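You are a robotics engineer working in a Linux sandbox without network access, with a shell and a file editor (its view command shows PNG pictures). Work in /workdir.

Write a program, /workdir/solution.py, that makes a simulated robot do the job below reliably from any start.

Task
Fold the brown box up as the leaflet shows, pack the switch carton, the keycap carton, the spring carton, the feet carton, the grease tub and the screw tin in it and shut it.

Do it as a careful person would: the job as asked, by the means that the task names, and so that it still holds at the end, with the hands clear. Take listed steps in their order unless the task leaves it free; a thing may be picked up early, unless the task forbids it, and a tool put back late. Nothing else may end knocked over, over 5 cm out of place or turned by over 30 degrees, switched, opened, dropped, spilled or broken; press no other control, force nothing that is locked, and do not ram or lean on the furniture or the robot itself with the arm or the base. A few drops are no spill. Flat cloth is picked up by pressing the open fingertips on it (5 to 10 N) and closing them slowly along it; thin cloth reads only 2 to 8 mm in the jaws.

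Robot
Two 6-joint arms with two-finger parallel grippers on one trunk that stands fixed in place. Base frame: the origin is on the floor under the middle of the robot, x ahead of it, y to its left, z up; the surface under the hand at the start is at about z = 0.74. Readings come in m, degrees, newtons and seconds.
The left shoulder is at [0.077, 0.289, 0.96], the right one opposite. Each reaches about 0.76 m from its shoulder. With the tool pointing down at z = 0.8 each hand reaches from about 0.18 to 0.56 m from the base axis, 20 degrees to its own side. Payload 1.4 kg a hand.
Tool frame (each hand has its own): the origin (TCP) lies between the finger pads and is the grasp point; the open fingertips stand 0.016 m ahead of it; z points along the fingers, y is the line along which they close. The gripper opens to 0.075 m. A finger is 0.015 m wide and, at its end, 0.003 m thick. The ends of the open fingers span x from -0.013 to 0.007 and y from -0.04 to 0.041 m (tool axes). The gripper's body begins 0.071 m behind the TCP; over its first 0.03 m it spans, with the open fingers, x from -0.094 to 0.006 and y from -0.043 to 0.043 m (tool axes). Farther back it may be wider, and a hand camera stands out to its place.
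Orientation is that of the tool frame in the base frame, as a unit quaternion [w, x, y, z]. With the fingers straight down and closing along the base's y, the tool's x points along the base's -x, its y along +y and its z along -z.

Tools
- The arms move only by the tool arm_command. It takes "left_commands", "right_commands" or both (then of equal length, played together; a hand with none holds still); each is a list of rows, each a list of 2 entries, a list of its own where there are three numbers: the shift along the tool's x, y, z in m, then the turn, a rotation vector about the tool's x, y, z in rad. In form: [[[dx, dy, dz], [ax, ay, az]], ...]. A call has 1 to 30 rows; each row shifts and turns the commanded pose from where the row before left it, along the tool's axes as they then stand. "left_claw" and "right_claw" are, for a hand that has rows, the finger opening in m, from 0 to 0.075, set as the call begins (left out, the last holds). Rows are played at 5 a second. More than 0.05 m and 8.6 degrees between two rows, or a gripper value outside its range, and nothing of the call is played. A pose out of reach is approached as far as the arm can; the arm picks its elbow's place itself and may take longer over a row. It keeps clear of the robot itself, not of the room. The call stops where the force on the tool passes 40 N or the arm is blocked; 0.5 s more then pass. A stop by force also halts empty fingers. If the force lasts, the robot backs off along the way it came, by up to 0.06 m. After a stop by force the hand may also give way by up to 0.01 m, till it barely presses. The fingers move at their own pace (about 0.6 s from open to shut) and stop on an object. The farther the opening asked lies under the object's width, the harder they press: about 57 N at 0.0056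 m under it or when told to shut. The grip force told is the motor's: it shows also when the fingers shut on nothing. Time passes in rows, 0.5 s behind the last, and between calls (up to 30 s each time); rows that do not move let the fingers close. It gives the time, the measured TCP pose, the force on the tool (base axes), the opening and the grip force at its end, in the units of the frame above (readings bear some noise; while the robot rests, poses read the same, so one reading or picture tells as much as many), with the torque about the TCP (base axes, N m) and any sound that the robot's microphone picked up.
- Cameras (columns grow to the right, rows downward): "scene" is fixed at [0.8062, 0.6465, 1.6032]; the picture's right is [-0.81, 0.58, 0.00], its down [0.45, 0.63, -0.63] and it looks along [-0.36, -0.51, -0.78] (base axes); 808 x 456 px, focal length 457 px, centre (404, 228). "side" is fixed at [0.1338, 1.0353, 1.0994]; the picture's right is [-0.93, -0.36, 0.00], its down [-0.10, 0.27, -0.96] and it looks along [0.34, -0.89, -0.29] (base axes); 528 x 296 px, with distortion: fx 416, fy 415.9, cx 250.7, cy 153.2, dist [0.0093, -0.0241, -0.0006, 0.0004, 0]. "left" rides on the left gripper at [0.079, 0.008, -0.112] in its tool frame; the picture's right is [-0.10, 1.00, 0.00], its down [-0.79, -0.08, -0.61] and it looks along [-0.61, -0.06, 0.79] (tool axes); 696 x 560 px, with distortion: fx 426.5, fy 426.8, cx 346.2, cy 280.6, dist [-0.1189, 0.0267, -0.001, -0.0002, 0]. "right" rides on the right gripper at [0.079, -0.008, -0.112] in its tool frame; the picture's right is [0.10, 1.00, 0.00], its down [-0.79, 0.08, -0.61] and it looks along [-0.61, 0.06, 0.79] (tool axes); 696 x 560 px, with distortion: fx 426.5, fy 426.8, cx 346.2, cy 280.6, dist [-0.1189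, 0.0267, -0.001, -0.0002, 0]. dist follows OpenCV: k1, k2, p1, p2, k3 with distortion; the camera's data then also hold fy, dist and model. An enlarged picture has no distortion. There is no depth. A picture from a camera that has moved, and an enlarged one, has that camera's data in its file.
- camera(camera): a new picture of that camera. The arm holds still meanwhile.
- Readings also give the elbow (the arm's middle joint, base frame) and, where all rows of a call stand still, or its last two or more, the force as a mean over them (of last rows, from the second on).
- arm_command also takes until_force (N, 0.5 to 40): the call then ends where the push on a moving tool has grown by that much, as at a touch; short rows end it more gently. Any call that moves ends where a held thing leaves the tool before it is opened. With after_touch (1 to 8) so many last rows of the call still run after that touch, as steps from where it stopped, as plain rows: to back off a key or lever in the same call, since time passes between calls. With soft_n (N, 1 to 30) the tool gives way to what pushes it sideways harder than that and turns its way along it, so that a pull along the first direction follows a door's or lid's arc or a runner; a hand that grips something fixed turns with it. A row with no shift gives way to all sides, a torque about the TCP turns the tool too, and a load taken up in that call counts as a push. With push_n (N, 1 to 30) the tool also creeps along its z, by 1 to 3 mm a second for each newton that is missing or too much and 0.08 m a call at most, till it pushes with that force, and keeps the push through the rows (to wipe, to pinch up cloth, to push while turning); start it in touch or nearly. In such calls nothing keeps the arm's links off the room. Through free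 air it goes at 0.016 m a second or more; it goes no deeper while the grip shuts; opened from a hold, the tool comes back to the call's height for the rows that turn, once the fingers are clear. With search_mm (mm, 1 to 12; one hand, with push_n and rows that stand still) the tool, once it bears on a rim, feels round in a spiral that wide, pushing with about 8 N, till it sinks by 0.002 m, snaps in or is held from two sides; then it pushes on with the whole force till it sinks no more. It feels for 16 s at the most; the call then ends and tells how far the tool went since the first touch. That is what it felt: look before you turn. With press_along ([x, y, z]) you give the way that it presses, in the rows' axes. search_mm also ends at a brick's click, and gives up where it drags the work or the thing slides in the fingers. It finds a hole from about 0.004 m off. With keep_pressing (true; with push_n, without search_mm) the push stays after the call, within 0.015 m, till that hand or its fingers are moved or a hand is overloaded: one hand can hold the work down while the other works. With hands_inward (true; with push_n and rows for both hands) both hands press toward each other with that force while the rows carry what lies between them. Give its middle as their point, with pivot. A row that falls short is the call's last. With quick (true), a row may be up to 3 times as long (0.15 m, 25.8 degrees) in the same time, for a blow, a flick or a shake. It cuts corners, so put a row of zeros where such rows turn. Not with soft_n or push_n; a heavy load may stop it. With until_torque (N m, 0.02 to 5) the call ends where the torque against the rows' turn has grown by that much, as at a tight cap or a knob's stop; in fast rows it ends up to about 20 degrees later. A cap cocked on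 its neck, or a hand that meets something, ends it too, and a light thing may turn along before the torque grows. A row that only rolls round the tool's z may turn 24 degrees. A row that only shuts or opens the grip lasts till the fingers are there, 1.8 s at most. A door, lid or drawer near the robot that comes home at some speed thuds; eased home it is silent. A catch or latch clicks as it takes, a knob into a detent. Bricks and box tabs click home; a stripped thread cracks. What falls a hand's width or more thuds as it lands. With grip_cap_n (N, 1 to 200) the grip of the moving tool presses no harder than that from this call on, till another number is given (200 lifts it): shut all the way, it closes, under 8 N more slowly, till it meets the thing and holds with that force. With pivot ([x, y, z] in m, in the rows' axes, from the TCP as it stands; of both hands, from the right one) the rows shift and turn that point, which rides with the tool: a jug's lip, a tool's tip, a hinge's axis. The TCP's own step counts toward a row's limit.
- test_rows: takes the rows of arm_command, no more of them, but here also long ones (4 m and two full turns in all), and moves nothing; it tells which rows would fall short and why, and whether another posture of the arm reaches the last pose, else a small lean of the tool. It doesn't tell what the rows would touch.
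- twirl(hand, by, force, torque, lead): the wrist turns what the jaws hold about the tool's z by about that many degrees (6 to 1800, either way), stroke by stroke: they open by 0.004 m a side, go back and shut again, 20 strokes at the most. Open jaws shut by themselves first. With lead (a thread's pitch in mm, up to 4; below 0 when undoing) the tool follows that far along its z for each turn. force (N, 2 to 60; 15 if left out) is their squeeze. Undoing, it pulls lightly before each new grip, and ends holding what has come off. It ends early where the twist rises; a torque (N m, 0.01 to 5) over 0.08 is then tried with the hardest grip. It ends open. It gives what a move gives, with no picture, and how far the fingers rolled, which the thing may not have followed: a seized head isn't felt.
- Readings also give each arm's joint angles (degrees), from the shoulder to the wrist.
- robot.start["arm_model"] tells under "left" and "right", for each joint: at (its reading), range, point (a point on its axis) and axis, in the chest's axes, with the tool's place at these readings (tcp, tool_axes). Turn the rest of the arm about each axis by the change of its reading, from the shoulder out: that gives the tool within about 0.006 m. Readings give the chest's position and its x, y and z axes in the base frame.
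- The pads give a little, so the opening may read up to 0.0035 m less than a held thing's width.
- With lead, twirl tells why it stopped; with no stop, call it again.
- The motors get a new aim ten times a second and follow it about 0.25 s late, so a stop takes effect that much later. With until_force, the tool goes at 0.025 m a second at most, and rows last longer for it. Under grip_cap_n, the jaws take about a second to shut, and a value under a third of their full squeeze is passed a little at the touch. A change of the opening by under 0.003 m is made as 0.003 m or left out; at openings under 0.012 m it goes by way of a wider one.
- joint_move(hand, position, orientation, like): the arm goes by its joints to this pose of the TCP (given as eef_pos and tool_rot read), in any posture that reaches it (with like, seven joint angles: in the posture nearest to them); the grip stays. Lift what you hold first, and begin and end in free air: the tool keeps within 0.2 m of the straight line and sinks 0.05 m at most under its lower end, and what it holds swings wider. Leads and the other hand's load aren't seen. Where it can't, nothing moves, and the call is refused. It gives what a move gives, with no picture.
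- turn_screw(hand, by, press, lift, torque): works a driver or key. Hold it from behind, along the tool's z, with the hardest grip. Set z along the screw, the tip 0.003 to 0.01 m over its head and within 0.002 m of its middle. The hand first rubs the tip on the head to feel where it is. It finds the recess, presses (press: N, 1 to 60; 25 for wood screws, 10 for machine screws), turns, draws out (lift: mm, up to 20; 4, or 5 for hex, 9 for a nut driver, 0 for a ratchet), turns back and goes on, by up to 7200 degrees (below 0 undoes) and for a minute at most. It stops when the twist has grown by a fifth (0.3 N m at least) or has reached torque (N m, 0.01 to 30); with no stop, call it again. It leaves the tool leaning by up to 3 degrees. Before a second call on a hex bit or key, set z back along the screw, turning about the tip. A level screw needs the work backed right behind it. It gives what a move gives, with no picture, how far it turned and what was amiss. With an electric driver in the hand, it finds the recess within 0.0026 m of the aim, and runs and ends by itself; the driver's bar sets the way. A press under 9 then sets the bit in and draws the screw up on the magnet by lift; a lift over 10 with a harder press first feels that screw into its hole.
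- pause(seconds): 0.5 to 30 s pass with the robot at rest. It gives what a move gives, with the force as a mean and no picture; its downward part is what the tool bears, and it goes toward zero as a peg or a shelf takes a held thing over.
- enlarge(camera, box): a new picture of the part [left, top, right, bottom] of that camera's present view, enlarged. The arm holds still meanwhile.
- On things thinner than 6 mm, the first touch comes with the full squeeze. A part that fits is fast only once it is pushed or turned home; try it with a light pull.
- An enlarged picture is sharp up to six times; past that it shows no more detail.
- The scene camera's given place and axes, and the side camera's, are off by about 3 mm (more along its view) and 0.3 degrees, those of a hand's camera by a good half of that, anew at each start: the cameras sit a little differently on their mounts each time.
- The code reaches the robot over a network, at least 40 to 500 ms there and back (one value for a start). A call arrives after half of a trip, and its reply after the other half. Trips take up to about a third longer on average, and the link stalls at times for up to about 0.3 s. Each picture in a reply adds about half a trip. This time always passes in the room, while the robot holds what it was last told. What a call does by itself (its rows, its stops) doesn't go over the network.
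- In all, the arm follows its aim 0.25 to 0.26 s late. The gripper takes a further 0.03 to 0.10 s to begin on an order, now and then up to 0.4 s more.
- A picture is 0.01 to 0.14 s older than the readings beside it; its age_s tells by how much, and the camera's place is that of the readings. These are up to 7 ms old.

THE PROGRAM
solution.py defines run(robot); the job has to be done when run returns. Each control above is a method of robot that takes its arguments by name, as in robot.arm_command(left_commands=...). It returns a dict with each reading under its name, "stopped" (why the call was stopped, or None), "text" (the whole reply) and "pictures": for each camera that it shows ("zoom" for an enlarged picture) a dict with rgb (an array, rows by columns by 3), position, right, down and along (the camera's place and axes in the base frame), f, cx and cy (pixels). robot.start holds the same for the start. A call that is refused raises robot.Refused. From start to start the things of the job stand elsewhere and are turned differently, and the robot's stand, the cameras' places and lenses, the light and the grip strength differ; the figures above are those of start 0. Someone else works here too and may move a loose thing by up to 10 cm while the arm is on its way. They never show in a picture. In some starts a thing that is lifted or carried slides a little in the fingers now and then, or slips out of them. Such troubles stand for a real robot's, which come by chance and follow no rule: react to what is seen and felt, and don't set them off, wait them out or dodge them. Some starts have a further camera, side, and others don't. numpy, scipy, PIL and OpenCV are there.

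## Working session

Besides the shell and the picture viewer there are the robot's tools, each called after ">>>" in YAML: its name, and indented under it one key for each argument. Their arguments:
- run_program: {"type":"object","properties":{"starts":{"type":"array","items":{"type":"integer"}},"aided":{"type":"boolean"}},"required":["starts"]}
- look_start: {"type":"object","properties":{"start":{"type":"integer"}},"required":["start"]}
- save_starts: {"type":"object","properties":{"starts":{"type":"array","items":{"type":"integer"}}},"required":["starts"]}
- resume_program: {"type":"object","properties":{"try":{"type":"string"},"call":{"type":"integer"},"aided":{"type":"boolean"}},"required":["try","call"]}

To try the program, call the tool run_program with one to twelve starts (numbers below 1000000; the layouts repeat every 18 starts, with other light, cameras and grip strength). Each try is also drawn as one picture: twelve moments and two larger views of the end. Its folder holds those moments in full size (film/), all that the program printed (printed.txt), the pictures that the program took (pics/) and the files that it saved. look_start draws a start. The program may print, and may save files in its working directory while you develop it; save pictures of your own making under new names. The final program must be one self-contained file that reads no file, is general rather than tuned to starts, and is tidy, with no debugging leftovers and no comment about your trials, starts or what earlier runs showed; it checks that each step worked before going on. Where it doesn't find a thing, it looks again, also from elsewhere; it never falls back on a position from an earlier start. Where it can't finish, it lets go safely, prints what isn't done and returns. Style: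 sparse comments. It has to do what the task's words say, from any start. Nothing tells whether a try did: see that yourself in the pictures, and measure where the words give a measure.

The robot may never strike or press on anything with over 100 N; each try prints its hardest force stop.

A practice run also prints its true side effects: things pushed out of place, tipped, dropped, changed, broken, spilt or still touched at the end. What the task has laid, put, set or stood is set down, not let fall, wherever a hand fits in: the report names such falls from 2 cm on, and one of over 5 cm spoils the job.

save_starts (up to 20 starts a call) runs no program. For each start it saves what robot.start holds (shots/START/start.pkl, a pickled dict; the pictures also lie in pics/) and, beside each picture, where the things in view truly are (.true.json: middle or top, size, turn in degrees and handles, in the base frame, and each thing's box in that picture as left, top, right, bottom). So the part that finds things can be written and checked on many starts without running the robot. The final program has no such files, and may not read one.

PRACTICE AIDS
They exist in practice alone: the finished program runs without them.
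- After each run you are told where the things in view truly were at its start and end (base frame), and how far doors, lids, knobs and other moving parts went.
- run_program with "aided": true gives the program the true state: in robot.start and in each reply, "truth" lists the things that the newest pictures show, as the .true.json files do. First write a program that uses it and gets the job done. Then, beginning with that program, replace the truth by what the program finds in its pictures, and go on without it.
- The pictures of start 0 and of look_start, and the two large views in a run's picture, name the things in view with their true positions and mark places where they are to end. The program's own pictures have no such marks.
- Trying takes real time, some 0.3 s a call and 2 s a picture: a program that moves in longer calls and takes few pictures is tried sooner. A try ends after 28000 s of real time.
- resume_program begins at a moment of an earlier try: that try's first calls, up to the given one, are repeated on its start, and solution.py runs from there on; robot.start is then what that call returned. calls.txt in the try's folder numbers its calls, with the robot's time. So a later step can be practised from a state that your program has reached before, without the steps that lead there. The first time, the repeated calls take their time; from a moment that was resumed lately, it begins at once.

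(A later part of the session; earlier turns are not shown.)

```bash
cd /workdir && cat see.py
```

```text
# ---------------------------------------------------------------- the box

TABLE = 0.74
CARD = 0.003


def _blank():
    """Panels as name: (parent, hinge point, hinge axis, outline); flat, in mm.

    x runs from the near side to the far side, y from the front wall to the lid."""
    def mirrored(half):
        return half + [(-x, y) for x, y in reversed(half)]

    panels = {
        "base": (None, (0, 0), (1, 0), mirrored([(101.5, -81.5), (101.5, 81.5)])),
        "front": ("base", (0, -81.5), (-1, 0), mirrored([(102.5, -134.5), (102.5, -81.5)])),
        "rim": ("front", (0, -134.5), (-1, 0), mirrored([(98.7, -141.5), (98.7, -134.5)])),
        "inner": ("rim", (0, -141.5), (-1, 0), mirrored([(96, -192.7), (98.7, -141.5)])),
        "back": ("base", (0, 81.5), (1, 0), mirrored([(101.5, 81.5), (101.5, 134.5)])),
        "lid": ("back", (0, 134.5), (1, 0), mirrored([(97, 134.5), (97, 285)])),
        "tuck": ("lid", (0, 285), (1, 0), mirrored([(92, 285), (81, 331)])),
    }
    for name, s in (("near", -1), ("far", 1)):
        def side(points):
            return [(s * x, y) for x, y in points][::s]

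        ear = [(104.5, 78), (153, 78), (153, 119), (143, 138), (104.5, 138)]
        panels[name] = ("base", (s * 101.5, 0), (0, -s), side([(101.5, -78), (154.5, -78), (154.5, 78), (101.5, 78)]))
        panels[name + " front ear"] = (name, (0, -78), (-1, 0), side([(x, -y) for x, y in reversed(ear)]))
        panels[name + " back ear"] = (name, (0, 78), (1, 0), side(ear))
        panels[name + " wing"] = ("lid", (s * 97, 0), (0, -s), side(
            [(97, 141), (107, 143), (115, 149), (129, 167), (142.3, 191.5), (142.3, 263), (97, 281)]))
    return {name: (parent, np.r_[point, 0] / 1000, np.r_[axis, 0.0], np.c_[outline, np.zeros(len(outline))] / 1000)
            for name, (parent, point, axis, outline) in panels.items()}


PANELS = _blank()
NAMES = list(PANELS)
SLOTS = [np.array([(s * 0.0375, -0.0736, 0), (s * 0.074, -0.0736, 0), (s * 0.074, -0.078, 0), (s * 0.0375, -0.078, 0)])[::s]
         for s in (1, -1)]
PLACE = ("x", "y", "yaw", "z", "roll", "pitch")


class Box(dict):
    """Where the base lies (m, degrees) and how far each crease is folded (degrees)."""

    def __init__(self, *args, **values):
        super().__init__({key: 0.0 for key in PLACE + tuple(NAMES[1:])})
        self.update(*args, **values)

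    def but(self, *args, **values):
        other = Box(self)
        other.update(*args, **values)
        return other

    @property
    def frame(self):
        R = Rot.from_euler("ZYX", [self["yaw"], self["pitch"], self["roll"]], degrees=True).as_matrix()
        return pose([self["x"], self["y"], TABLE + CARD / 2 + self["z"]], R)

    def panels(self):
        out = {"base": self.frame}
        for name in NAMES[1:]:
            parent, point, axis, _ = PANELS[name]
            out[name] = out[parent] @ turn_about(point, axis, math.radians(self[name]))
        return out


def _free_edges(step=0.006):
    """Samples of the cut edges: panel index, point, direction (the card lies to its left)."""
    index, points, directions = [], [], []
    loops = [(i, PANELS[name][3]) for i, name in enumerate(NAMES)] + [(0, slot) for slot in SLOTS]
    for k, (i, loop) in enumerate(loops):
        for a, b in zip(loop, np.roll(loop, -1, 0)):
            length = np.linalg.norm(b - a)
            d = (b - a) / length
            n = int(length / step)
            for p in a + np.outer((np.arange(n) + 0.5) / max(n, 1), b - a):
                beyond = p + 0.0005 * np.cross(d, EZ)
                if k < len(NAMES) and any(_within(PANELS[m][3], beyond[None])[0] for m in NAMES):
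                    continue
                index.append(i), points.append(p), directions.append(d)
    return np.array(index), np.array(points), np.array(directions)


def _within(outline, points, margin=0.0):
    edge = np.roll(outline, -1, 0) - outline
    normal = np.c_[-edge[:, 1], edge[:, 0]] / np.linalg.norm(edge, axis=1)[:, None]
    return (points[:, :2] @ normal.T - (outline[:, :2] * normal).sum(1) > margin).all(1)


EDGE_PANEL, EDGE_POINT, EDGE_ALONG = _free_edges()


# ---------------------------------------------------------------- pictures

class View:
    """A picture with its camera; T is the camera's frame (right, down, along)."""

    def __init__(self, picture, T=None):
        self.rgb = picture["rgb"]
        axes = np.column_stack([picture[k] for k in ("right", "down", "along")])
        self.told = pose(picture["position"], Rot.from_matrix(axes).as_matrix())
        self.T = self.told if T is None else T
        self.f = np.array([picture["f"], picture.get("fy", picture["f"])])
        self.centre = np.array([picture["cx"], picture["cy"]]) - 0.5
        self.dist = picture.get("dist")
        self.size = np.array(self.rgb.shape[1::-1])
        self.light = cv2.GaussianBlur(np.log(self.rgb.astype(np.float32) + 12), (0, 0), 0.7)
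        self.hidden = np.zeros(self.rgb.shape[:2], np.uint8)

    def pixels(self, points, T=None):
        T = self.T if T is None else T
        d = (np.asarray(points, float) - T[:3, 3]) @ T[:3, :3]
        z = np.maximum(d[..., 2], 1e-3)
        x, y = d[..., 0] / z, d[..., 1] / z
        if self.dist is not None:
            k1, k2, p1, p2, k3 = self.dist
            r2 = np.minimum(x * x + y * y, 2.0)
            s = 1 + r2 * (k1 + r2 * (k2 + r2 * k3))
            x, y = x * s + 2 * p1 * x * y + p2 * (r2 + 2 * x * x), y * s + p1 * (r2 + 2 * y * y) + 2 * p2 * x * y
        return np.stack([x, y], -1) * self.f + self.centre

    def sample(self, image, uv):
        uv = np.asarray(uv, np.float32)
        grid = uv.reshape(len(uv), -1, 2)
        out = cv2.remap(image, grid, None, cv2.INTER_LINEAR, borderMode=cv2.BORDER_REPLICATE)
        return out.reshape(uv.shape[:-1] + image.shape[2:])

    def shows(self, uv, margin=3):
        inside = ((uv > margin) & (uv < self.size - 1 - margin)).all(-1)
        ij = np.clip(np.nan_to_num(uv), 0, self.size - 1).astype(int)
        return inside & (self.hidden[ij[..., 1], ij[..., 0]] == 0)

    def hide(self, solids):
        for corners in solids:
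            depth = (corners - self.T[:3, 3]) @ self.T[:3, 2]
            if depth.min() > 0.015:
                uv = np.clip(self.pixels(corners), -3000, 3000).astype(np.int32)
                cv2.fillConvexPoly(self.hidden, cv2.convexHull(uv), 1)


def block(x, y, z):
    return np.array([(a, b, c) for a in x for b in y for c in z], float)


def hand_solids(opening, grow=0.0):
    """Convex parts of a hand, in its tool frame."""
    g, half = grow, opening / 2
    parts = [block((-0.094 - g, 0.008 + g), (-0.048 - g, 0.048 + g), (-0.1, -0.064 + g)),
             block((-0.076 - g, -0.012 + g), (-0.032 - g, 0.032 + g), (-0.21, -0.1))]
    for s in (-1, 1):
        tip, waist, root = (block((x - g, 0.007 + g), (s * (half - g), s * (half + thick + g)), (z,)) for x, thick, z in (
            (-0.009, 0.003, 0.016 + g), (-0.032, 0.008, -0.012), (-0.072, 0.026, -0.052)))
        heel = block((-0.094 - g, 0.007 + g), (s * (half - g), s * (half + 0.03 + g)), (-0.05, -0.075))
        parts += [np.r_[tip, waist], np.r_[waist, root], heel]
    return parts


# ---------------------------------------------------------------- fitting the box to pictures

def edge_points(box):
    """The cut edges' middle line, direction and face normal in the room."""
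    frames = np.array([T for T in map(box.panels().get, NAMES)])[EDGE_PANEL]
    R = frames[:, :3, :3]
    return (np.einsum("nij,nj->ni", R, EDGE_POINT) + frames[:, :3, 3],
            np.einsum("nij,nj->ni", R, EDGE_ALONG), R[:, :, 2])


def unblocked(box, eye, points, own):
    """Whether no other panel stands between the eye and each point."""
    clear = np.ones(len(points), bool)
    frames = box.panels()
    for i, name in enumerate(NAMES):
        T = inv(frames[name])
        e, p = apply(T, eye), apply(T, points)
        with np.errstate(divide="ignore", invalid="ignore"):
            t = (e[2] - np.sign(e[2]) * CARD / 2) / (e[2] - p[:, 2])
        behind = (t > 0) & (t < 1) & (np.abs(p[:, 2] - np.sign(e[2]) * CARD / 2) > 0.0008) & (own != i)
        clear &= ~(behind & _within(PANELS[name][3], e + np.nan_to_num(t)[:, None] * (p - e), -0.0015))
    return clear


def seen_edges(view, box, T, panels=None):
    """The edges of the faces turned to the camera: index, side of the card, pixel, normal out of the face."""
    points, along, normal = edge_points(box)
    ray = T[:3, 3] - points
    facing = (ray * normal).sum(1) / np.linalg.norm(ray, axis=1)
    side = np.sign(facing)
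    points = points + normal * side[:, None] * CARD / 2
    uv = view.pixels(points, T)
    tangent = view.pixels(points + 0.001 * along, T) - uv
    length = np.linalg.norm(tangent, axis=1)
    out = np.c_[-tangent[:, 1], tangent[:, 0]] * (side / np.maximum(length, 1e-6))[:, None]
    depth = -ray @ T[:3, 2]
    ok = (np.abs(facing) > 0.12) & (depth > 0.03) & (length * depth > 0.00025 * view.f[0]) & view.shows(uv)
    if panels is not None:
        ok &= np.isin(EDGE_PANEL, [NAMES.index(name) for name in panels])
    ok[ok] = unblocked(box, T[:3, 3], points[ok], EDGE_PANEL[ok])
    return np.flatnonzero(ok), side[ok], uv[ok], out[ok]


def profiles(view, uv, out, reach):
    """Step in log brightness across each edge, at offsets -reach..reach pixels along its normal."""
    steps = np.arange(-reach - 1, reach + 1.01, 0.5)
    tangent = np.c_[-out[:, 1], out[:, 0]]
    grid = uv[:, None, None] + steps[None, :, None, None] * out[:, None, None] \
        + np.array([-2.0, 0, 2.0])[None, None, :, None] * tangent[:, None, None]
    light = view.sample(view.light, grid).mean(2)
    return steps[2:-2], light[:, :-4] - light[:, 4:]


def nudge(T, d, about):
    """T moved by d[:3] and turned by the rotation vector d[3:] round a point."""
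    R = Rot.from_rotvec(d[3:]).as_matrix()
    return pose(about + d[:3] - R @ about, R) @ T


def adjust(views, model, count, reaches, panels=None):
    """Fits count unknowns of spread 1 so that the box's edges meet those in the pictures.

    model(x) gives the box and each view's camera frame. Returns x and, per view and
    panel, how many edge samples were found and how many were in sight."""
    x = np.zeros(count)
    for reach in reaches:
        box, cameras = model(x)
        matches = []
        for view, T in zip(views, cameras):
            index, side, uv, out = seen_edges(view, box, T, panels)
            shift, weight = find_steps(view, uv, out, reach, lambda step: np.maximum(step, -0.6 * step))
            matches.append((index, side, uv + shift[:, None] * out, out, weight))

        def misses(x):
            box, cameras = model(x)
            points, _, normal = edge_points(box)
            return np.concatenate([
                ((view.pixels(points[index] + normal[index] * side[:, None] * CARD / 2, T) - uv) * out).sum(1)
                for view, T, (index, side, uv, out, _) in zip(views, cameras, matches)])

        x = robust_step(misses, x, np.concatenate([m[4] for m in matches]), reach)
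    miss = np.split(np.abs(misses(x)), np.cumsum([len(m[0]) for m in matches])[:-1])
    report = np.array([[np.bincount(EDGE_PANEL[m[0]], w, len(NAMES)) for w in ((d < 1.3) * m[4], None)]
                       for m, d in zip(matches, miss)])
    for view, T in zip(views, model(x)[1]):
        view.T = T
    return x, report


def find_steps(view, uv, out, reach, strength_of):
    """How far along out the best brightness step lies from each pixel, and how clear it is."""
    if len(uv) == 0:
        return np.zeros(0), np.zeros(0)
    offsets, step = profiles(view, uv, out, reach)
    strength = strength_of(step.mean(2))
    best = (np.minimum(strength, 0.25 + 0.2 * strength) * np.exp(-0.5 * (offsets / reach) ** 2)).argmax(1)
    best = np.clip(best, 1, len(offsets) - 2)
    a, b, c = (strength[np.arange(len(best)), best + k] for k in (-1, 0, 1))
    shift = offsets[best] + 0.5 * np.clip((a - c) / np.minimum(2 * (a - 2 * b + c), -1e-6), -1, 1)
    return shift, np.clip((b - 0.02) / 0.08, 0, 1) * (b >= 0.97 * np.maximum(a, c))


def robust_step(misses, x, weights, reach):
    miss = misses(x)
    J = np.column_stack([(misses(x + 1e-3 * e) - miss) / 1e-3 for e in np.eye(len(x))])
    dx = np.zeros(len(x))
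    for width in np.geomspace(reach, max(0.25 * reach, 0.6), 6):
        w = weights / (1 + ((miss + J @ dx) / width) ** 2) ** 2 / (1 + width) ** 2
        dx = -np.linalg.solve(J.T @ (w[:, None] * J) + np.eye(len(x)), J.T @ (w * miss) + x)
    return x + dx


def fit(views, box, free, loose, reaches=(8, 5, 3, 2, 2), panels=None):
    """Fits the box's values named in free (name: spread) and the cameras.

    loose gives for each view None or (spread in m, spread in degrees, the point it turns about)."""
    keys = list(free)
    movers = [i for i, spread in enumerate(loose) if spread is not None]
    scale = np.r_[[free[k] for k in keys],
                  [v for i in movers for v in [loose[i][0]] * 3 + [math.radians(loose[i][1])] * 3]]
    starts = [view.T for view in views]

    def model(x):
        v = x * scale
        cameras = list(starts)
        for n, i in enumerate(movers):
            cameras[i] = nudge(starts[i], v[len(keys) + 6 * n:][:6], loose[i][2])
        return box.but({k: box[k] + d for k, d in zip(keys, v)}), cameras

    x, report = adjust(views, model, len(scale), reaches, panels)
    return model(x)[0], report


def share(report, names=NAMES):
    """The share of these panels' edges in sight that were found."""
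    found, sought = report.reshape(-1, 2, len(NAMES))[:, :, [NAMES.index(n) for n in names]].sum((0, 2))
    return found / max(sought, 1)


def seek_fold(views, box, names, span):
    """The box with these creases turned, by span degrees at most, to where its edges show best."""
    moved = [name for name in NAMES if set(names) & set(lineage(name))]

    def score(by):
        turned, total = box.but({name: box[name] + by for name in names}), -2 * (by / span) ** 2
        for view in views:
            _, _, uv, out = seen_edges(view, turned, view.T, moved)
            total += (find_steps(view, uv, out, 2, lambda step: np.maximum(step, -0.6 * step))[1] - 0.5).sum()
        return total

    by = max(np.arange(-span, span + 0.1, 1.5 / len(names)), key=score)
    return box.but({name: box[name] + by for name in names})


def lineage(name):
    return [name] + lineage(PANELS[name][0]) if name else []


def edge_maps(view, blur):
    """For 12 directions, how sharply the picture darkens that way."""
    grey = view.light.mean(2)
    gx, gy = (cv2.Sobel(grey, cv2.CV_32F, *d) / 4 for d in ((1, 0), (0, 1)))
    size = np.hypot(gx, gy) + 1e-6
    strong = np.clip((size - 0.03) / 0.12, 0, 1) * (view.hidden == 0)
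    maps = []
    for a in np.radians(np.arange(0, 360, 30)):
        m = strong * np.clip(-(gx * math.cos(a) + gy * math.sin(a)) / size, 0, 1) ** 6
        k = 2 * int(blur) + 1
        maps.append(cv2.GaussianBlur(cv2.dilate(m.astype(np.float32), np.ones((k, k))), (0, 0), 0.5 + blur / 2))
    return np.array(maps)


def map_score(view, maps, uv, out):
    """Sum of the edge maps at pixels uv (..., n, 2) whose outward normals are out."""
    way = np.round(np.arctan2(out[..., 1], out[..., 0]) / math.radians(30)).astype(int) % 12
    ij = np.round(uv).astype(int)
    inside = ((ij >= 0) & (ij < view.size)).all(-1)
    ij = np.clip(ij, 0, view.size - 1)
    return (maps[way, ij[..., 1], ij[..., 0]] * inside).sum(-1)


def seek_camera(view, box, pixels=60, degrees=6):
    """Turns the camera to where the box's edges best meet the picture's."""
    index, side, uv, out = seen_edges(view, box, view.T)
    if len(index) < 10:
        return
    points = edge_points(box)[0][index]
    maps = edge_maps(view, 3)
    step = 4 / view.f[0]
    pans = np.arange(-(pixels // 4), pixels // 4 + 1) * step
    best = (-1, None)
    for roll in np.radians(np.arange(-degrees, degrees + 0.1, 1.5)):
        def turned(a, b):
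            return view.T @ pose([0, 0, 0], Rot.from_rotvec([a, b, roll]).as_matrix())
        base = view.pixels(points, turned(0, 0))
        da, db = ((view.pixels(points, turned(*d)) - base) / 0.02 for d in ((0.02, 0), (0, 0.02)))
        score = map_score(view, maps, base + pans[:, None, None, None] * da + pans[None, :, None, None] * db, out)
        i, j = np.unravel_index(score.argmax(), score.shape)
        if score[i, j] > best[0]:
            best = (score[i, j], turned(pans[i], pans[j]))
    view.T = best[1]


def seek_box(view, box, span=0.16, degrees=45):
    """The place near the given one at which the box's edges best meet the picture's."""
    for step, turn, blur in ((0.007, 2.0, 2), (0.002, 0.6, 0)):
        maps = edge_maps(view, blur)
        shifts = np.arange(-span, span + 1e-6, step)
        shifts = np.array([(a, b, 0) for a in shifts for b in shifts])
        best = (-1, None)
        for yaw in box["yaw"] + np.arange(-degrees, degrees + 0.01, turn):
            turned = box.but(yaw=yaw)
            points, along, normal = edge_points(turned)
            side = np.sign(((view.T[:3, 3] - points) * normal).sum(1))
            points = points + normal * side[:, None] * CARD / 2
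            keep = np.flatnonzero(unblocked(turned, view.T[:3, 3], points, EDGE_PANEL))[::2]
            points, along, side = points[keep], along[keep], side[keep]
            tangent = view.pixels(points + 0.001 * along) - view.pixels(points)
            out = np.c_[-tangent[:, 1], tangent[:, 0]] * side[:, None]
            score = map_score(view, maps, view.pixels(points + shifts[:, None]), out)
            if score.max() > best[0]:
                dx, dy, _ = shifts[score.argmax()]
                best = (score.max(), turned.but(x=box["x"] + dx, y=box["y"] + dy))
        box, span, degrees = best[1], 1.5 * step, 1.5 * turn
    return box


def finger_outline(opening):
    """Samples of the fingers' outline as a hand camera sees it: point, direction, outward side."""
    points, along, sides = [], [], []
    outer = [(-50, 23), (-42, 19.8), (-32, 15.5), (-22, 11.4), (-14, 7.8), (-8, 6.4), (0, 5), (8, 3.6), (14, 2.5)]
    inner = [(14, -5.1), (8, -10.4), (0, -17.5), (-8, -23), (-16, -28.7), (-24, -33.5), (-32, -38.6)]
    half = opening * 500
    for s in (-1, 1):
        for line in ([(6.5, s * (half + t), z) for z, t in outer], [(x, s * half, z) for z, x in inner],
                     [(4, s * half, 14.3), (-4.1, s * half, 14.3)], [(6.5, s * (half + 2.2), 14.3), (6.5, s * (half + 0.8), 14.3)]):
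            line = np.array(line) / 1000
            for a, b in zip(line[:-1], line[1:]):
                for u in (0.25, 0.75):
                    points.append(a + u * (b - a)), along.append(unit(b - a)), sides.append(s)
    return np.array(points), np.array(along), np.array(sides)


def fit_mount(views, mount, opening):
    """The hand camera's true frame in the tool's, from where its pictures show the open fingers."""
    points, along, sides = finger_outline(opening)

    def camera(x):
        return nudge(mount, np.r_[x[:3] * 0.0018, x[3:] * 0.002], mount[:3, 3])

    x = np.zeros(6)
    for reach in (14, 10, 6, 4, 2, 2):
        uv = views[0].pixels(points, camera(x))
        tangent = views[0].pixels(points + 0.001 * along, camera(x)) - uv
        out = np.c_[-tangent[:, 1], tangent[:, 0]] * (sides / np.linalg.norm(tangent, axis=1))[:, None]
        found = [find_steps(view, uv, out, reach, lambda step: -step - 0.06) for view in views]

        def misses(x):
            moved = ((views[0].pixels(points, camera(x)) - uv) * out).sum(1)
            return np.concatenate([moved - shift for shift, _ in found])

        x = robust_step(misses, x, 4 * np.concatenate([weight for _, weight in found]) / len(views), 2 * reach)
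    return camera(x)
```

```bash
cd /workdir && cat dev.py devvis.py e11.py mk.sh last.sh lib.py t12.py; ls; ls runs* tries* 2>/dev/null | head -50
```

```text
import pickle, os
LOG = open('log.txt', 'w')
def log(*a):
    print(*[x.round(2) if isinstance(x, np.ndarray) else round(x, 4) if isinstance(x, float) else x for x in a], file=LOG, flush=True)
_call = Rig.call
def _counted(self, control, **k):
    self.calls = getattr(self, 'calls', 0) + 1
    r = _call(self, control, **k)
    if 'truth' in r: self.truth = r['truth']
    if r.get('text'):
        for l in r['text'].split('\n'):
            if not l.startswith(('left_', 'right_', 'chest', 'clock', 'left joints', 'right joints', 'taken')) and 'times; it has' not in l: log('   TEXT', self.calls, l)
    return r
Rig.call = _counted
def _plain(o):
    if isinstance(o, Box): return ('Box', dict(o))
    if isinstance(o, View): return ('View', {k: v for k, v in o.__dict__.items() if k not in ('light',)})
    return ('raw', o)
def save(job, name):
    d = dict(calls=job.rig.calls, start=job.start0,
             arms={n: {k: v for k, v in a.__dict__.items() if k != 'chain'} for n, a in job.rig.arms.items()},
             fixed={n: v.T for n, v in job.rig.fixed.items()},
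             job={k: _plain(v) for k, v in job.__dict__.items() if k not in ('rig', 'left', 'right', 'start0')})
    pickle.dump(d, open(f'ck_{name}.pkl', 'wb')); log('CHECKPOINT', name, 'call', job.rig.calls)
def begin(robot):
    if not RESUME:
        job = Job(robot); job.start0 = {k: v for k, v in robot.start.items()}; job.rig.calls = 0
        return job
    d = pickle.load(open(f'/workdir/runs/{RESUME[0]}/ck_{RESUME[1]}.pkl', 'rb'))
    class Fake:
        start = d['start']
    job = Job(Fake); job.rig.robot = robot; job.start0 = d['start']; job.rig.calls = d['calls']
    for n, a in job.rig.arms.items(): a.__dict__.update(d['arms'][n])
    for n, T in d['fixed'].items(): job.rig.fixed[n].T = T
    for k, (kind, v) in d['job'].items(): setattr(job, k, Box(v) if kind == 'Box' else v)
    return job
SHOTS = []
def snap(job, label, around=(0, 0, 30), size=0.25, cams=('scene',), truth=True):
    for c in cams:
        v = job.rig.picture(c, apply(job.box.frame, np.array(around) / 1000), size) if c not in OTHER else job.rig.picture(c)
        SHOTS.append((label, v.rgb))
    msg = ''
    if truth and getattr(job.rig, 'truth', None):
        try:
            tb = true_box(job.rig.truth); b = [t for t in job.rig.truth if t['name'] == 'brown box'][0]
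            msg = f"x {tb['x']:.4f} y {tb['y']:.4f} yaw {tb['yaw']:.1f} z {b['centre'][2]} tilt {b.get('tilt')} " + ' '.join(f'{k}={tb[k]:.0f}' for k in tb.known if abs(tb[k]) > 0.5)
            job.tb = tb
        except Exception as e: msg = repr(e)
    log(f'[{len(SHOTS) - 1}]', label, '|', msg)
def state(job, arm):
    Bi = inv(job.box.frame)
    log('    ', arm.name, 'tip', (1000 * apply(Bi @ arm.now, arm.contact)).round(1), 'lag', (1000 * Bi[:3, :3] @ (apply(arm.now, arm.contact) - apply(arm.goal, arm.contact))).round(1), 'F', (Bi[:3, :3] @ arm.force).round(1), 'open', round(1000 * arm.opening, 1), 'grip', (job.rig.reply or {}).get(arm.name + '_grasp_force'), 'q', np.degrees(arm.q).round())
def finish(cols=3, width=540):
    if SHOTS:
        ims = [cv2.resize(s[1], None, fx=width / s[1].shape[1], fy=width / s[1].shape[1], interpolation=cv2.INTER_AREA) if s[1].shape[1] / s[1].shape[0] > 1.5 else cv2.resize(s[1][:440], (int(width * 0.564 * 696 / 440), int(width * 0.564)), interpolation=cv2.INTER_AREA) for s in SHOTS]
        for k in range(0, len(ims), 12):
            tile(ims[k:k + 12], f'sheet{k // 12}.png', cols, 1.0, [f'{i} {s[0]}' for i, s in enumerate(SHOTS)][k:k + 12])
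        for i, s in enumerate(SHOTS): Image.fromarray(s[1]).save(f'shot{i}.jpg', quality=90)
def run(robot):
    import traceback
    job = begin(robot)
    try:
        experiment(job)
    except Exception:
        log(traceback.format_exc()[-900:]); print('FAILED')
    finally:
        finish()
def check(job, views, report, free, arm):
    msg = ''
    if getattr(job.rig, 'truth', None):
        try:
            tb = true_box(job.rig.truth); b = job.box
            msg = f"err {1000*(b['x']-tb['x']):.1f} {1000*(b['y']-tb['y']):.1f} {b['yaw']-tb['yaw']:.1f} " + ' '.join(f"{k}={b[k]:.0f}/{tb[k]:.0f}" if k in tb.known else f"{k}={b[k]:.0f}/?" for k in NAMES[1:] if k in free or (k in tb.known and abs(b[k] - tb[k]) > 4))
        except Exception as e: msg = repr(e)
    else: msg = ' '.join(f"{k}={job.box[k]:.3g}" for k in free)
    fx = (1000 * (apply(arm.fix, arm.now[:3, 3]) - arm.now[:3, 3])).round(1) if arm else ''
    log('look', job.rig.calls, ' '.join(f'{share(r):.2f}/{int(r[1].sum())}' for r in report), fx, msg)
    if KEEPVIEWS:
        pickle.dump(dict(views=[dict(rgb=cv2.imencode('.jpg', v.rgb, [1, 95])[1], T=v.T, f=v.f, centre=v.centre, dist=v.dist, hidden=cv2.imencode('.png', v.hidden)[1]) for v in views], box=dict(job.box), free=free, truth=getattr(job.rig, 'truth', None)), open(f'look{job.rig.calls}.pkl', 'wb'))
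KEEPVIEWS = True
def tilt(job, arm, name):
    T = inv(crease(job.box, name)) @ arm.now; w = arm.opening / 2
    tips = sorted([1000 * apply(T, TIP + [0, s * w, 0]) for s in (1, -1)], key=lambda p: p[0])
    log('      in', tips[0][[0, 2]].round(1), 'out', tips[1][[0, 2]].round(1), 'open', round(2000 * w, 1), 'grip', job.rig.reply[arm.name + '_grasp_force'], 'F', arm.force)
from PIL import Image, ImageDraw
def overlay(view,box,scale=1,name=None):
    im=cv2.resize(view.rgb,None,fx=scale,fy=scale,interpolation=cv2.INTER_CUBIC)
    idx,side,uv,out=seen_edges(view,box,view.T)
    for p in (uv+0.5)*scale-0.5: cv2.circle(im,(int(round(p[0]*16)),int(round(p[1]*16))),14,(0,255,255),-1,cv2.LINE_AA,4)
    h=cv2.resize(view.hidden,None,fx=scale,fy=scale,interpolation=cv2.INTER_NEAREST)
    cs,_=cv2.findContours(h,cv2.RETR_LIST,cv2.CHAIN_APPROX_SIMPLE); cv2.drawContours(im,cs,-1,(255,0,0),1)
    if name: Image.fromarray(im).save(name)
    return im
def tile(ims,out,cols=3,scale=1.0,labels=None):
    w=int(max(i.shape[1] for i in ims)*scale); h=int(max(i.shape[0] for i in ims)*scale)
    M=Image.new('RGB',(w*cols,h*((len(ims)+cols-1)//cols)))
    for j,i in enumerate(ims):
        I=Image.fromarray(i).resize((int(i.shape[1]*scale),int(i.shape[0]*scale)),Image.LANCZOS)
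        ImageDraw.Draw(I).text((3,3),str(labels[j] if labels else j),fill='yellow')
        M.paste(I,((j%cols)*w,(j//cols)*h))
    M.save(out)
def true_box(things):
    th={t['name']:t for t in things}
    b=th['brown box']; box=Box(x=b['centre'][0],y=b['centre'][1],yaw=b['yaw'])
    M={'left side':'near','right side':'far','left front ear':'near front ear','left back ear':'near back ear','right front ear':'far front ear','right back ear':'far back ear','front wall':'front','wall top':'rim','inner wall':'inner','back wall':'back','lid':'lid','left lid wing':'near wing','right lid wing':'far wing'}
    got={}
    for n,t in th.items():
        if 'now' in t:
            k=M.get(n[10:],'tuck'); box[k]=t['now']; got[k]=t
    def res(v):
        P=box.but(x=v[0],y=v[1],yaw=v[2]).panels()
        r=[np.array(b['centre'][:2])-v[:2],[(b['yaw']-v[2])*0.001]]
        for k,t in got.items():
            if k in('near','far','front','back'): 
                r.append(apply(P[k],PANELS[k][1])[:2]-t['pivot'][:2]); r.append((np.array(t['axis'])[:2]-(P[k][:3,:3]@PANELS[k][2])[:2])*0.1)
            elif k in ('rim','inner') and 'front' in got and 'rim' in got: r.append(apply(P[k],PANELS[k][1])[:2]-t['pivot'][:2])
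        return np.concatenate(r)
    v=least_squares(res,[box['x'],box['y'],box['yaw']],x_scale=[.001,.001,1]).x
    box.update(x=v[0],y=v[1],yaw=v[2]); box.known=list(got)
    return box
def experiment(job):
    job.box.update({'far front ear':-10,'far back ear':-10})
    job.carry(dict(x=0.39,y=0.215,yaw=-8)); save(job,'placed')
    job.ears(); save(job,'ears'); snap(job,'done',size=0.35)
#!/bin/bash
# usage: mk.sh exp.py [run checkpoint]
cd /workdir
if [ -n "$2" ]; then R="('$2','$3')"; grep -h "CHECKPOINT $3 " runs/$2/log.txt; else R=None; fi
(cat kin.py see.py act.py job.py fold.py devvis.py dev.py; echo "RESUME=$R"; cat $1) > solution.py
python3 -m py_compile solution.py
#!/bin/bash
d=$(ls -d /workdir/runs/* | tail -1); echo $d; cp $d/sheet0.png /workdir/sheet0.png 2>/dev/null; cp $d/sheet1.png /workdir/sheet1.png 2>/dev/null; cp $d/sheet2.png /workdir/sheet2.png 2>/dev/null; tail -${1:-70} $d/log.txt | cut -c1-${2:-220}
import pickle,glob,json,os
exec(''.join(open(f'/workdir/{n}.py').read() for n in ('kin','see','act','job','fold','devvis')))
def log(*a): print(*a)
from lib import *
s=pickle.load(open('shots/4/start.pkl','rb'))
class R: start=s
job=Job(R); L,Rr=job.left,job.right
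for a in (L,Rr): a.q=a.joints(job.home(a)); a.restart()
def best_ear(box,name):
    side=PANELS[name][0]; up=np.sign(crease(box,name)[2,1]); out=(-1,)
    for lean in (0,10,-10,-20,-30):
      for flip in (1,-1):
        g=Grasp(name,38,8*up,-up*(90+lean),flip)
        room=min(L.room(L.joints(g.tool(box.but({name:a,side:box[side] if a==0 else 88}),b))) for a,b in((0,40),(0,0),(45,0),(90,0),(120,0),(150,0)))
        out=max(out,(round(room),lean,flip))
    return out
def best_side(box,name):
    for to in range(156,100,-3):
        for along in (0,-40,40):
          for sl in (0,10,-10,20,-20,30,-30):
            for flip in (1,-1):
                g=Grasp(name,31,along,sl,flip)
                if all(L.room(L.joints(g.tool(box.but({name:a}))))>3 for a in (90,to)): return to
for x in (0.385,0.40):
  for y in (0.2,0.22):
    for yaw in (-15,-5,5,15):
        box=Box(x=x,y=y,yaw=yaw,near=80,far=86)
        print(x,y,yaw,best_side(box,'near'),[best_ear(box,n) for n in NAMES if 'ear' in n.split()[-1] and n!='near'])
__pycache__
act.py
cal.pkl
dev.py
devbase.py
devvis.py
e1.py
e10.py
e11.py
e12.py
e2.py
e3.py
e4.py
e5.py
e6.py
e7.py
e8.py
e9.py
exp1.py
exp2.py
fold.py
job.py
kin.py
last.sh
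lib.py
log.txt
mk.sh
pics
runs
see.py
sheet0.png
sheet1.png
shots
solution.py
start0
t1.py
t10.py
t11.py
t12.py
t2.py
t3.py
t4.py
t5.py
t6.py
t7.py
t8.py
t9.py
tmp.png
vis.py
runs:
002_start4
003_start4
004_start13
004_start4
005_start4
006_start4
007_start4
008_start4
009_start4
010_start4
011_start4
012_start4
013_start4
014_start4
015_start4
016_start4
017_start4
018_start4
019_start4
020_start4
021_start4
022_start4
023_start4
024_start4
025_start4
026_start4
```

```bash
cd /workdir; echo ----; cat e12.py; ./last.sh 30; ls pics start0/pics runs/026_start4
```

```text
----
def hook2(self, name, cap, down, inside, step, under, reopen):
        rig, rest = self.rig, self.box[name]
        span = polar(width(name), rest)[0] + inside
        wide = min(span + 5, 1000 * OPEN)
        level = 90 - math.degrees(3.0 / wide)
        def tool(way, opening, degrees, lift=0.0):
            along, lean, flip = way[:3]
            return crease(self.box, name) @ at((-inside, along, 1.5 + lift), astride(degrees, lean, flip), corner(lean, -flip * opening / 2))
        clear = 25
        options = [(0.2 * abs(way[1]) + 0.02 * abs(way[0]) - 0.4 * way[3], arm, way,
                    [(tool(way, wide, level, clear), wide / 1000, self.box), (tool(way, wide, level), wide / 1000, self.box),
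                     (tool(way, OPEN * 1000, 90 + way[3]), OPEN, self.box.but({name: rest + way[3]}))])
                   for arm in (self.left,)
                   for way in itertools.product((0, -25, 25, -50, 50), (0, 10, -10, 20, -20, 30), (1, -1), (28,))]
        arm, way = self.choose(options, (name, PANELS[name][0], "table"), f"the {name} panel's edge")
        arm.contact = corner(way[1], -way[2] * wide / 2)
        self.travel(arm, tool(way, wide, level, clear), wide / 1000)
        self.look(arm, **{name: 3})
        rig.move(arm, tool(way, wide, level, 7), step=0.015)
        rig.settle(arm)
        rig.move(arm, tool(way, wide, level), step=0.003)
        rig.press(arm, -down * EZ, 4)
        tilt(self, arm, name)
        z = (inv(crease(self.box, name)) @ arm.now)[:3, 2]
        log('level', level, math.degrees(math.atan2(-z[2], -z[0])))
        level = math.degrees(math.atan2(-z[2], -z[0]))
        rig.move(arm, tool(way, wide, level)); tilt(self, arm, name)
        rig.play({arm: [tool(way, span, level + u) for u in np.linspace(0, 1.0, 8)]}, {arm: 0.0}, grip_cap_n=cap)
        shut = 1000 * arm.opening
        arm.contact = corner(way[1], -way[2] * shut / 2)
        tilt(self, arm, name)
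        if reopen: rig.grip(arm, (shut + 3) / 1000, 2, grip_cap_n=200); tilt(self, arm, name)
        rig.grip(arm, (shut - under) / 1000, 2, grip_cap_n=200); tilt(self, arm, name)
        for turn in (10, 16, 22):
            rig.move(arm, tool(way, shut, 90 + turn), degrees=step)
            T = inv(crease(self.box, name)) @ arm.now
            rig.picture('scene', apply(crease(self.box, name), [0, 0, 0]), 0.2)
            tb = true_box(rig.truth)
            tips = sorted([1000 * apply(T, TIP + [0, s * arm.opening / 2, 0]) for s in (1, -1)], key=lambda p: p[0])
            log('     turn', turn, 'true', tb[name], 'overlap', round(width(name) * math.sin(math.radians(tb[name])) + 1.5 - tips[1][2], 1), 'in', tips[0][[0, 2]], 'open', round(1000 * arm.opening, 1), 'grip', rig.reply['left_grasp_force'], 'F', arm.force)
            if 1000 * arm.opening < shut - 6: break
        else:
            self.pause(8); tilt(self, arm, name)
        loose = min(shut + 16, 1000 * OPEN)
        rig.play({arm: [tool(way, loose, 90 + turn)] * 3}, {arm: loose / 1000}, grip_cap_n=200)
        rig.press(arm, 0 * EZ, 4)
        rig.move(arm, tool(way, loose, 90 + turn, 10), tool(way, loose, 90 + turn / 3, 40), step=0.015)
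        self.look(arm, **{name: 8})
def experiment(job):
    for a in (('far',5,16,7,2.5,1.2,0),('tuck',5,16,7,2.5,1.8,0),('near wing',5,16,7,2.5,1.2,1),('far wing',5,16,7,2.5,1.8,1)):
        try: hook2(job,*a)
        except Trouble as e:
            log(e); job.rig.move(job.left,shifted(job.left.now,0.05*EZ),claw=0.07); job.look()
/workdir/runs/026_start4
     left tip [-108.    -1.8   28.4] lag [-0.2 -1.8 -3.9] F [ 1.4 -0.9  1.5] open 2.0 grip 59.7 q [ 36.  22. 129.  25.  99. -46.]
look 413 0.70/240 0.74/75 [ 1.1 -2.2  1.1] err 5.1 -9.1 -0.9 
CHECKPOINT placed call 413
choose the inner panel right ((55, -168), 25, np.int64(51), np.int64( -7.5 of 51
choose the near back ear panel left ((38, np.float64(8.0), np.float64(-90.0) -3.0 of 40
look 422 0.82/142 0.83/70 [1.5 1.  1. ] err 5.2 -9.3 -0.9 near back ear=0/-1
     left tip [-108.5  110.    34.5] lag [ 0.3 -6.  -2.9] F [ 0.3 -0.9  0.6] open 1.9 grip 60.0 q [-24.   8. 146.  20.  84.  57.]
[0] to | x 0.3816 y 0.2241 yaw -6.6 z 0.743 tilt 1 near back ear=150 near=80 front=1 far front ear=-10 back=-1 near front ear=-1
     left tip [-91.1  48.2  40.4] lag [-1.   3.1 -0.6] F [0.9 3.2 2.6] open 1.9 grip 59.8 q [ 15.   8. 143.  22.  93. -54.]
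look 434 0.73/182 0.77/143 [ 1.  -1.3  2.4] err 4.8 -9.5 -1.2 near=80/80 near back ear=91/89
Traceback (most recent call last):
  File "solution.py", line 1364, in run
    experiment(job)
    ~~~~~~~~~~^^^^^
  File "solution.py", line 1390, in experiment
    job.ears(); save(job,'ears'); snap(job,'done',size=0.35)
    ~~~~~~~~^^
  File "solution.py", line 1261, in ears
    self.ear(f"{side} {end} ear")
    ~~~~~~~~^^^^^^^^^^^^^^^^^^^^^
  File "solution.py", line 1248, in ear
    arm, grasp, plan = self.pinch(grasps, plans, arms=[self.left])
                       ~~~~~~~~~~^^^^^^^^^^^^^^^^^^^^^^^^^^^^^^^^^
  File "solution.py", line 1170, in pinch
    arm, (grasp, ahead, plan) = self.choose(options, (name,), f"the {name} panel")
                                ~~~~~~~~~~~^^^^^^^^^^^^^^^^^^^^^^^^^^^^^^^^^^^^^^^
  File "solution.py", line 920, in choose
    raise Trouble(f"no hand gets at {what}")
<run_path>.Trouble: no hand gets at the near front ear panel

pics:
a.png
b.png
g0.png
g1.png
g2.png
m0.png
m1.png
m2.png

runs/026_start4:
calls.txt
ck_placed.pkl
film
film.png
log.txt
look405.pkl
look413.pkl
look422.pkl
look434.pkl
pics
printed.txt
sheet0.png
shot0.jpg
solution.py

start0/pics:
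000_left.json
000_left.png
000_right.json
000_right.png
000_scene.json
000_scene.png
000_side.json
000_side.png
```

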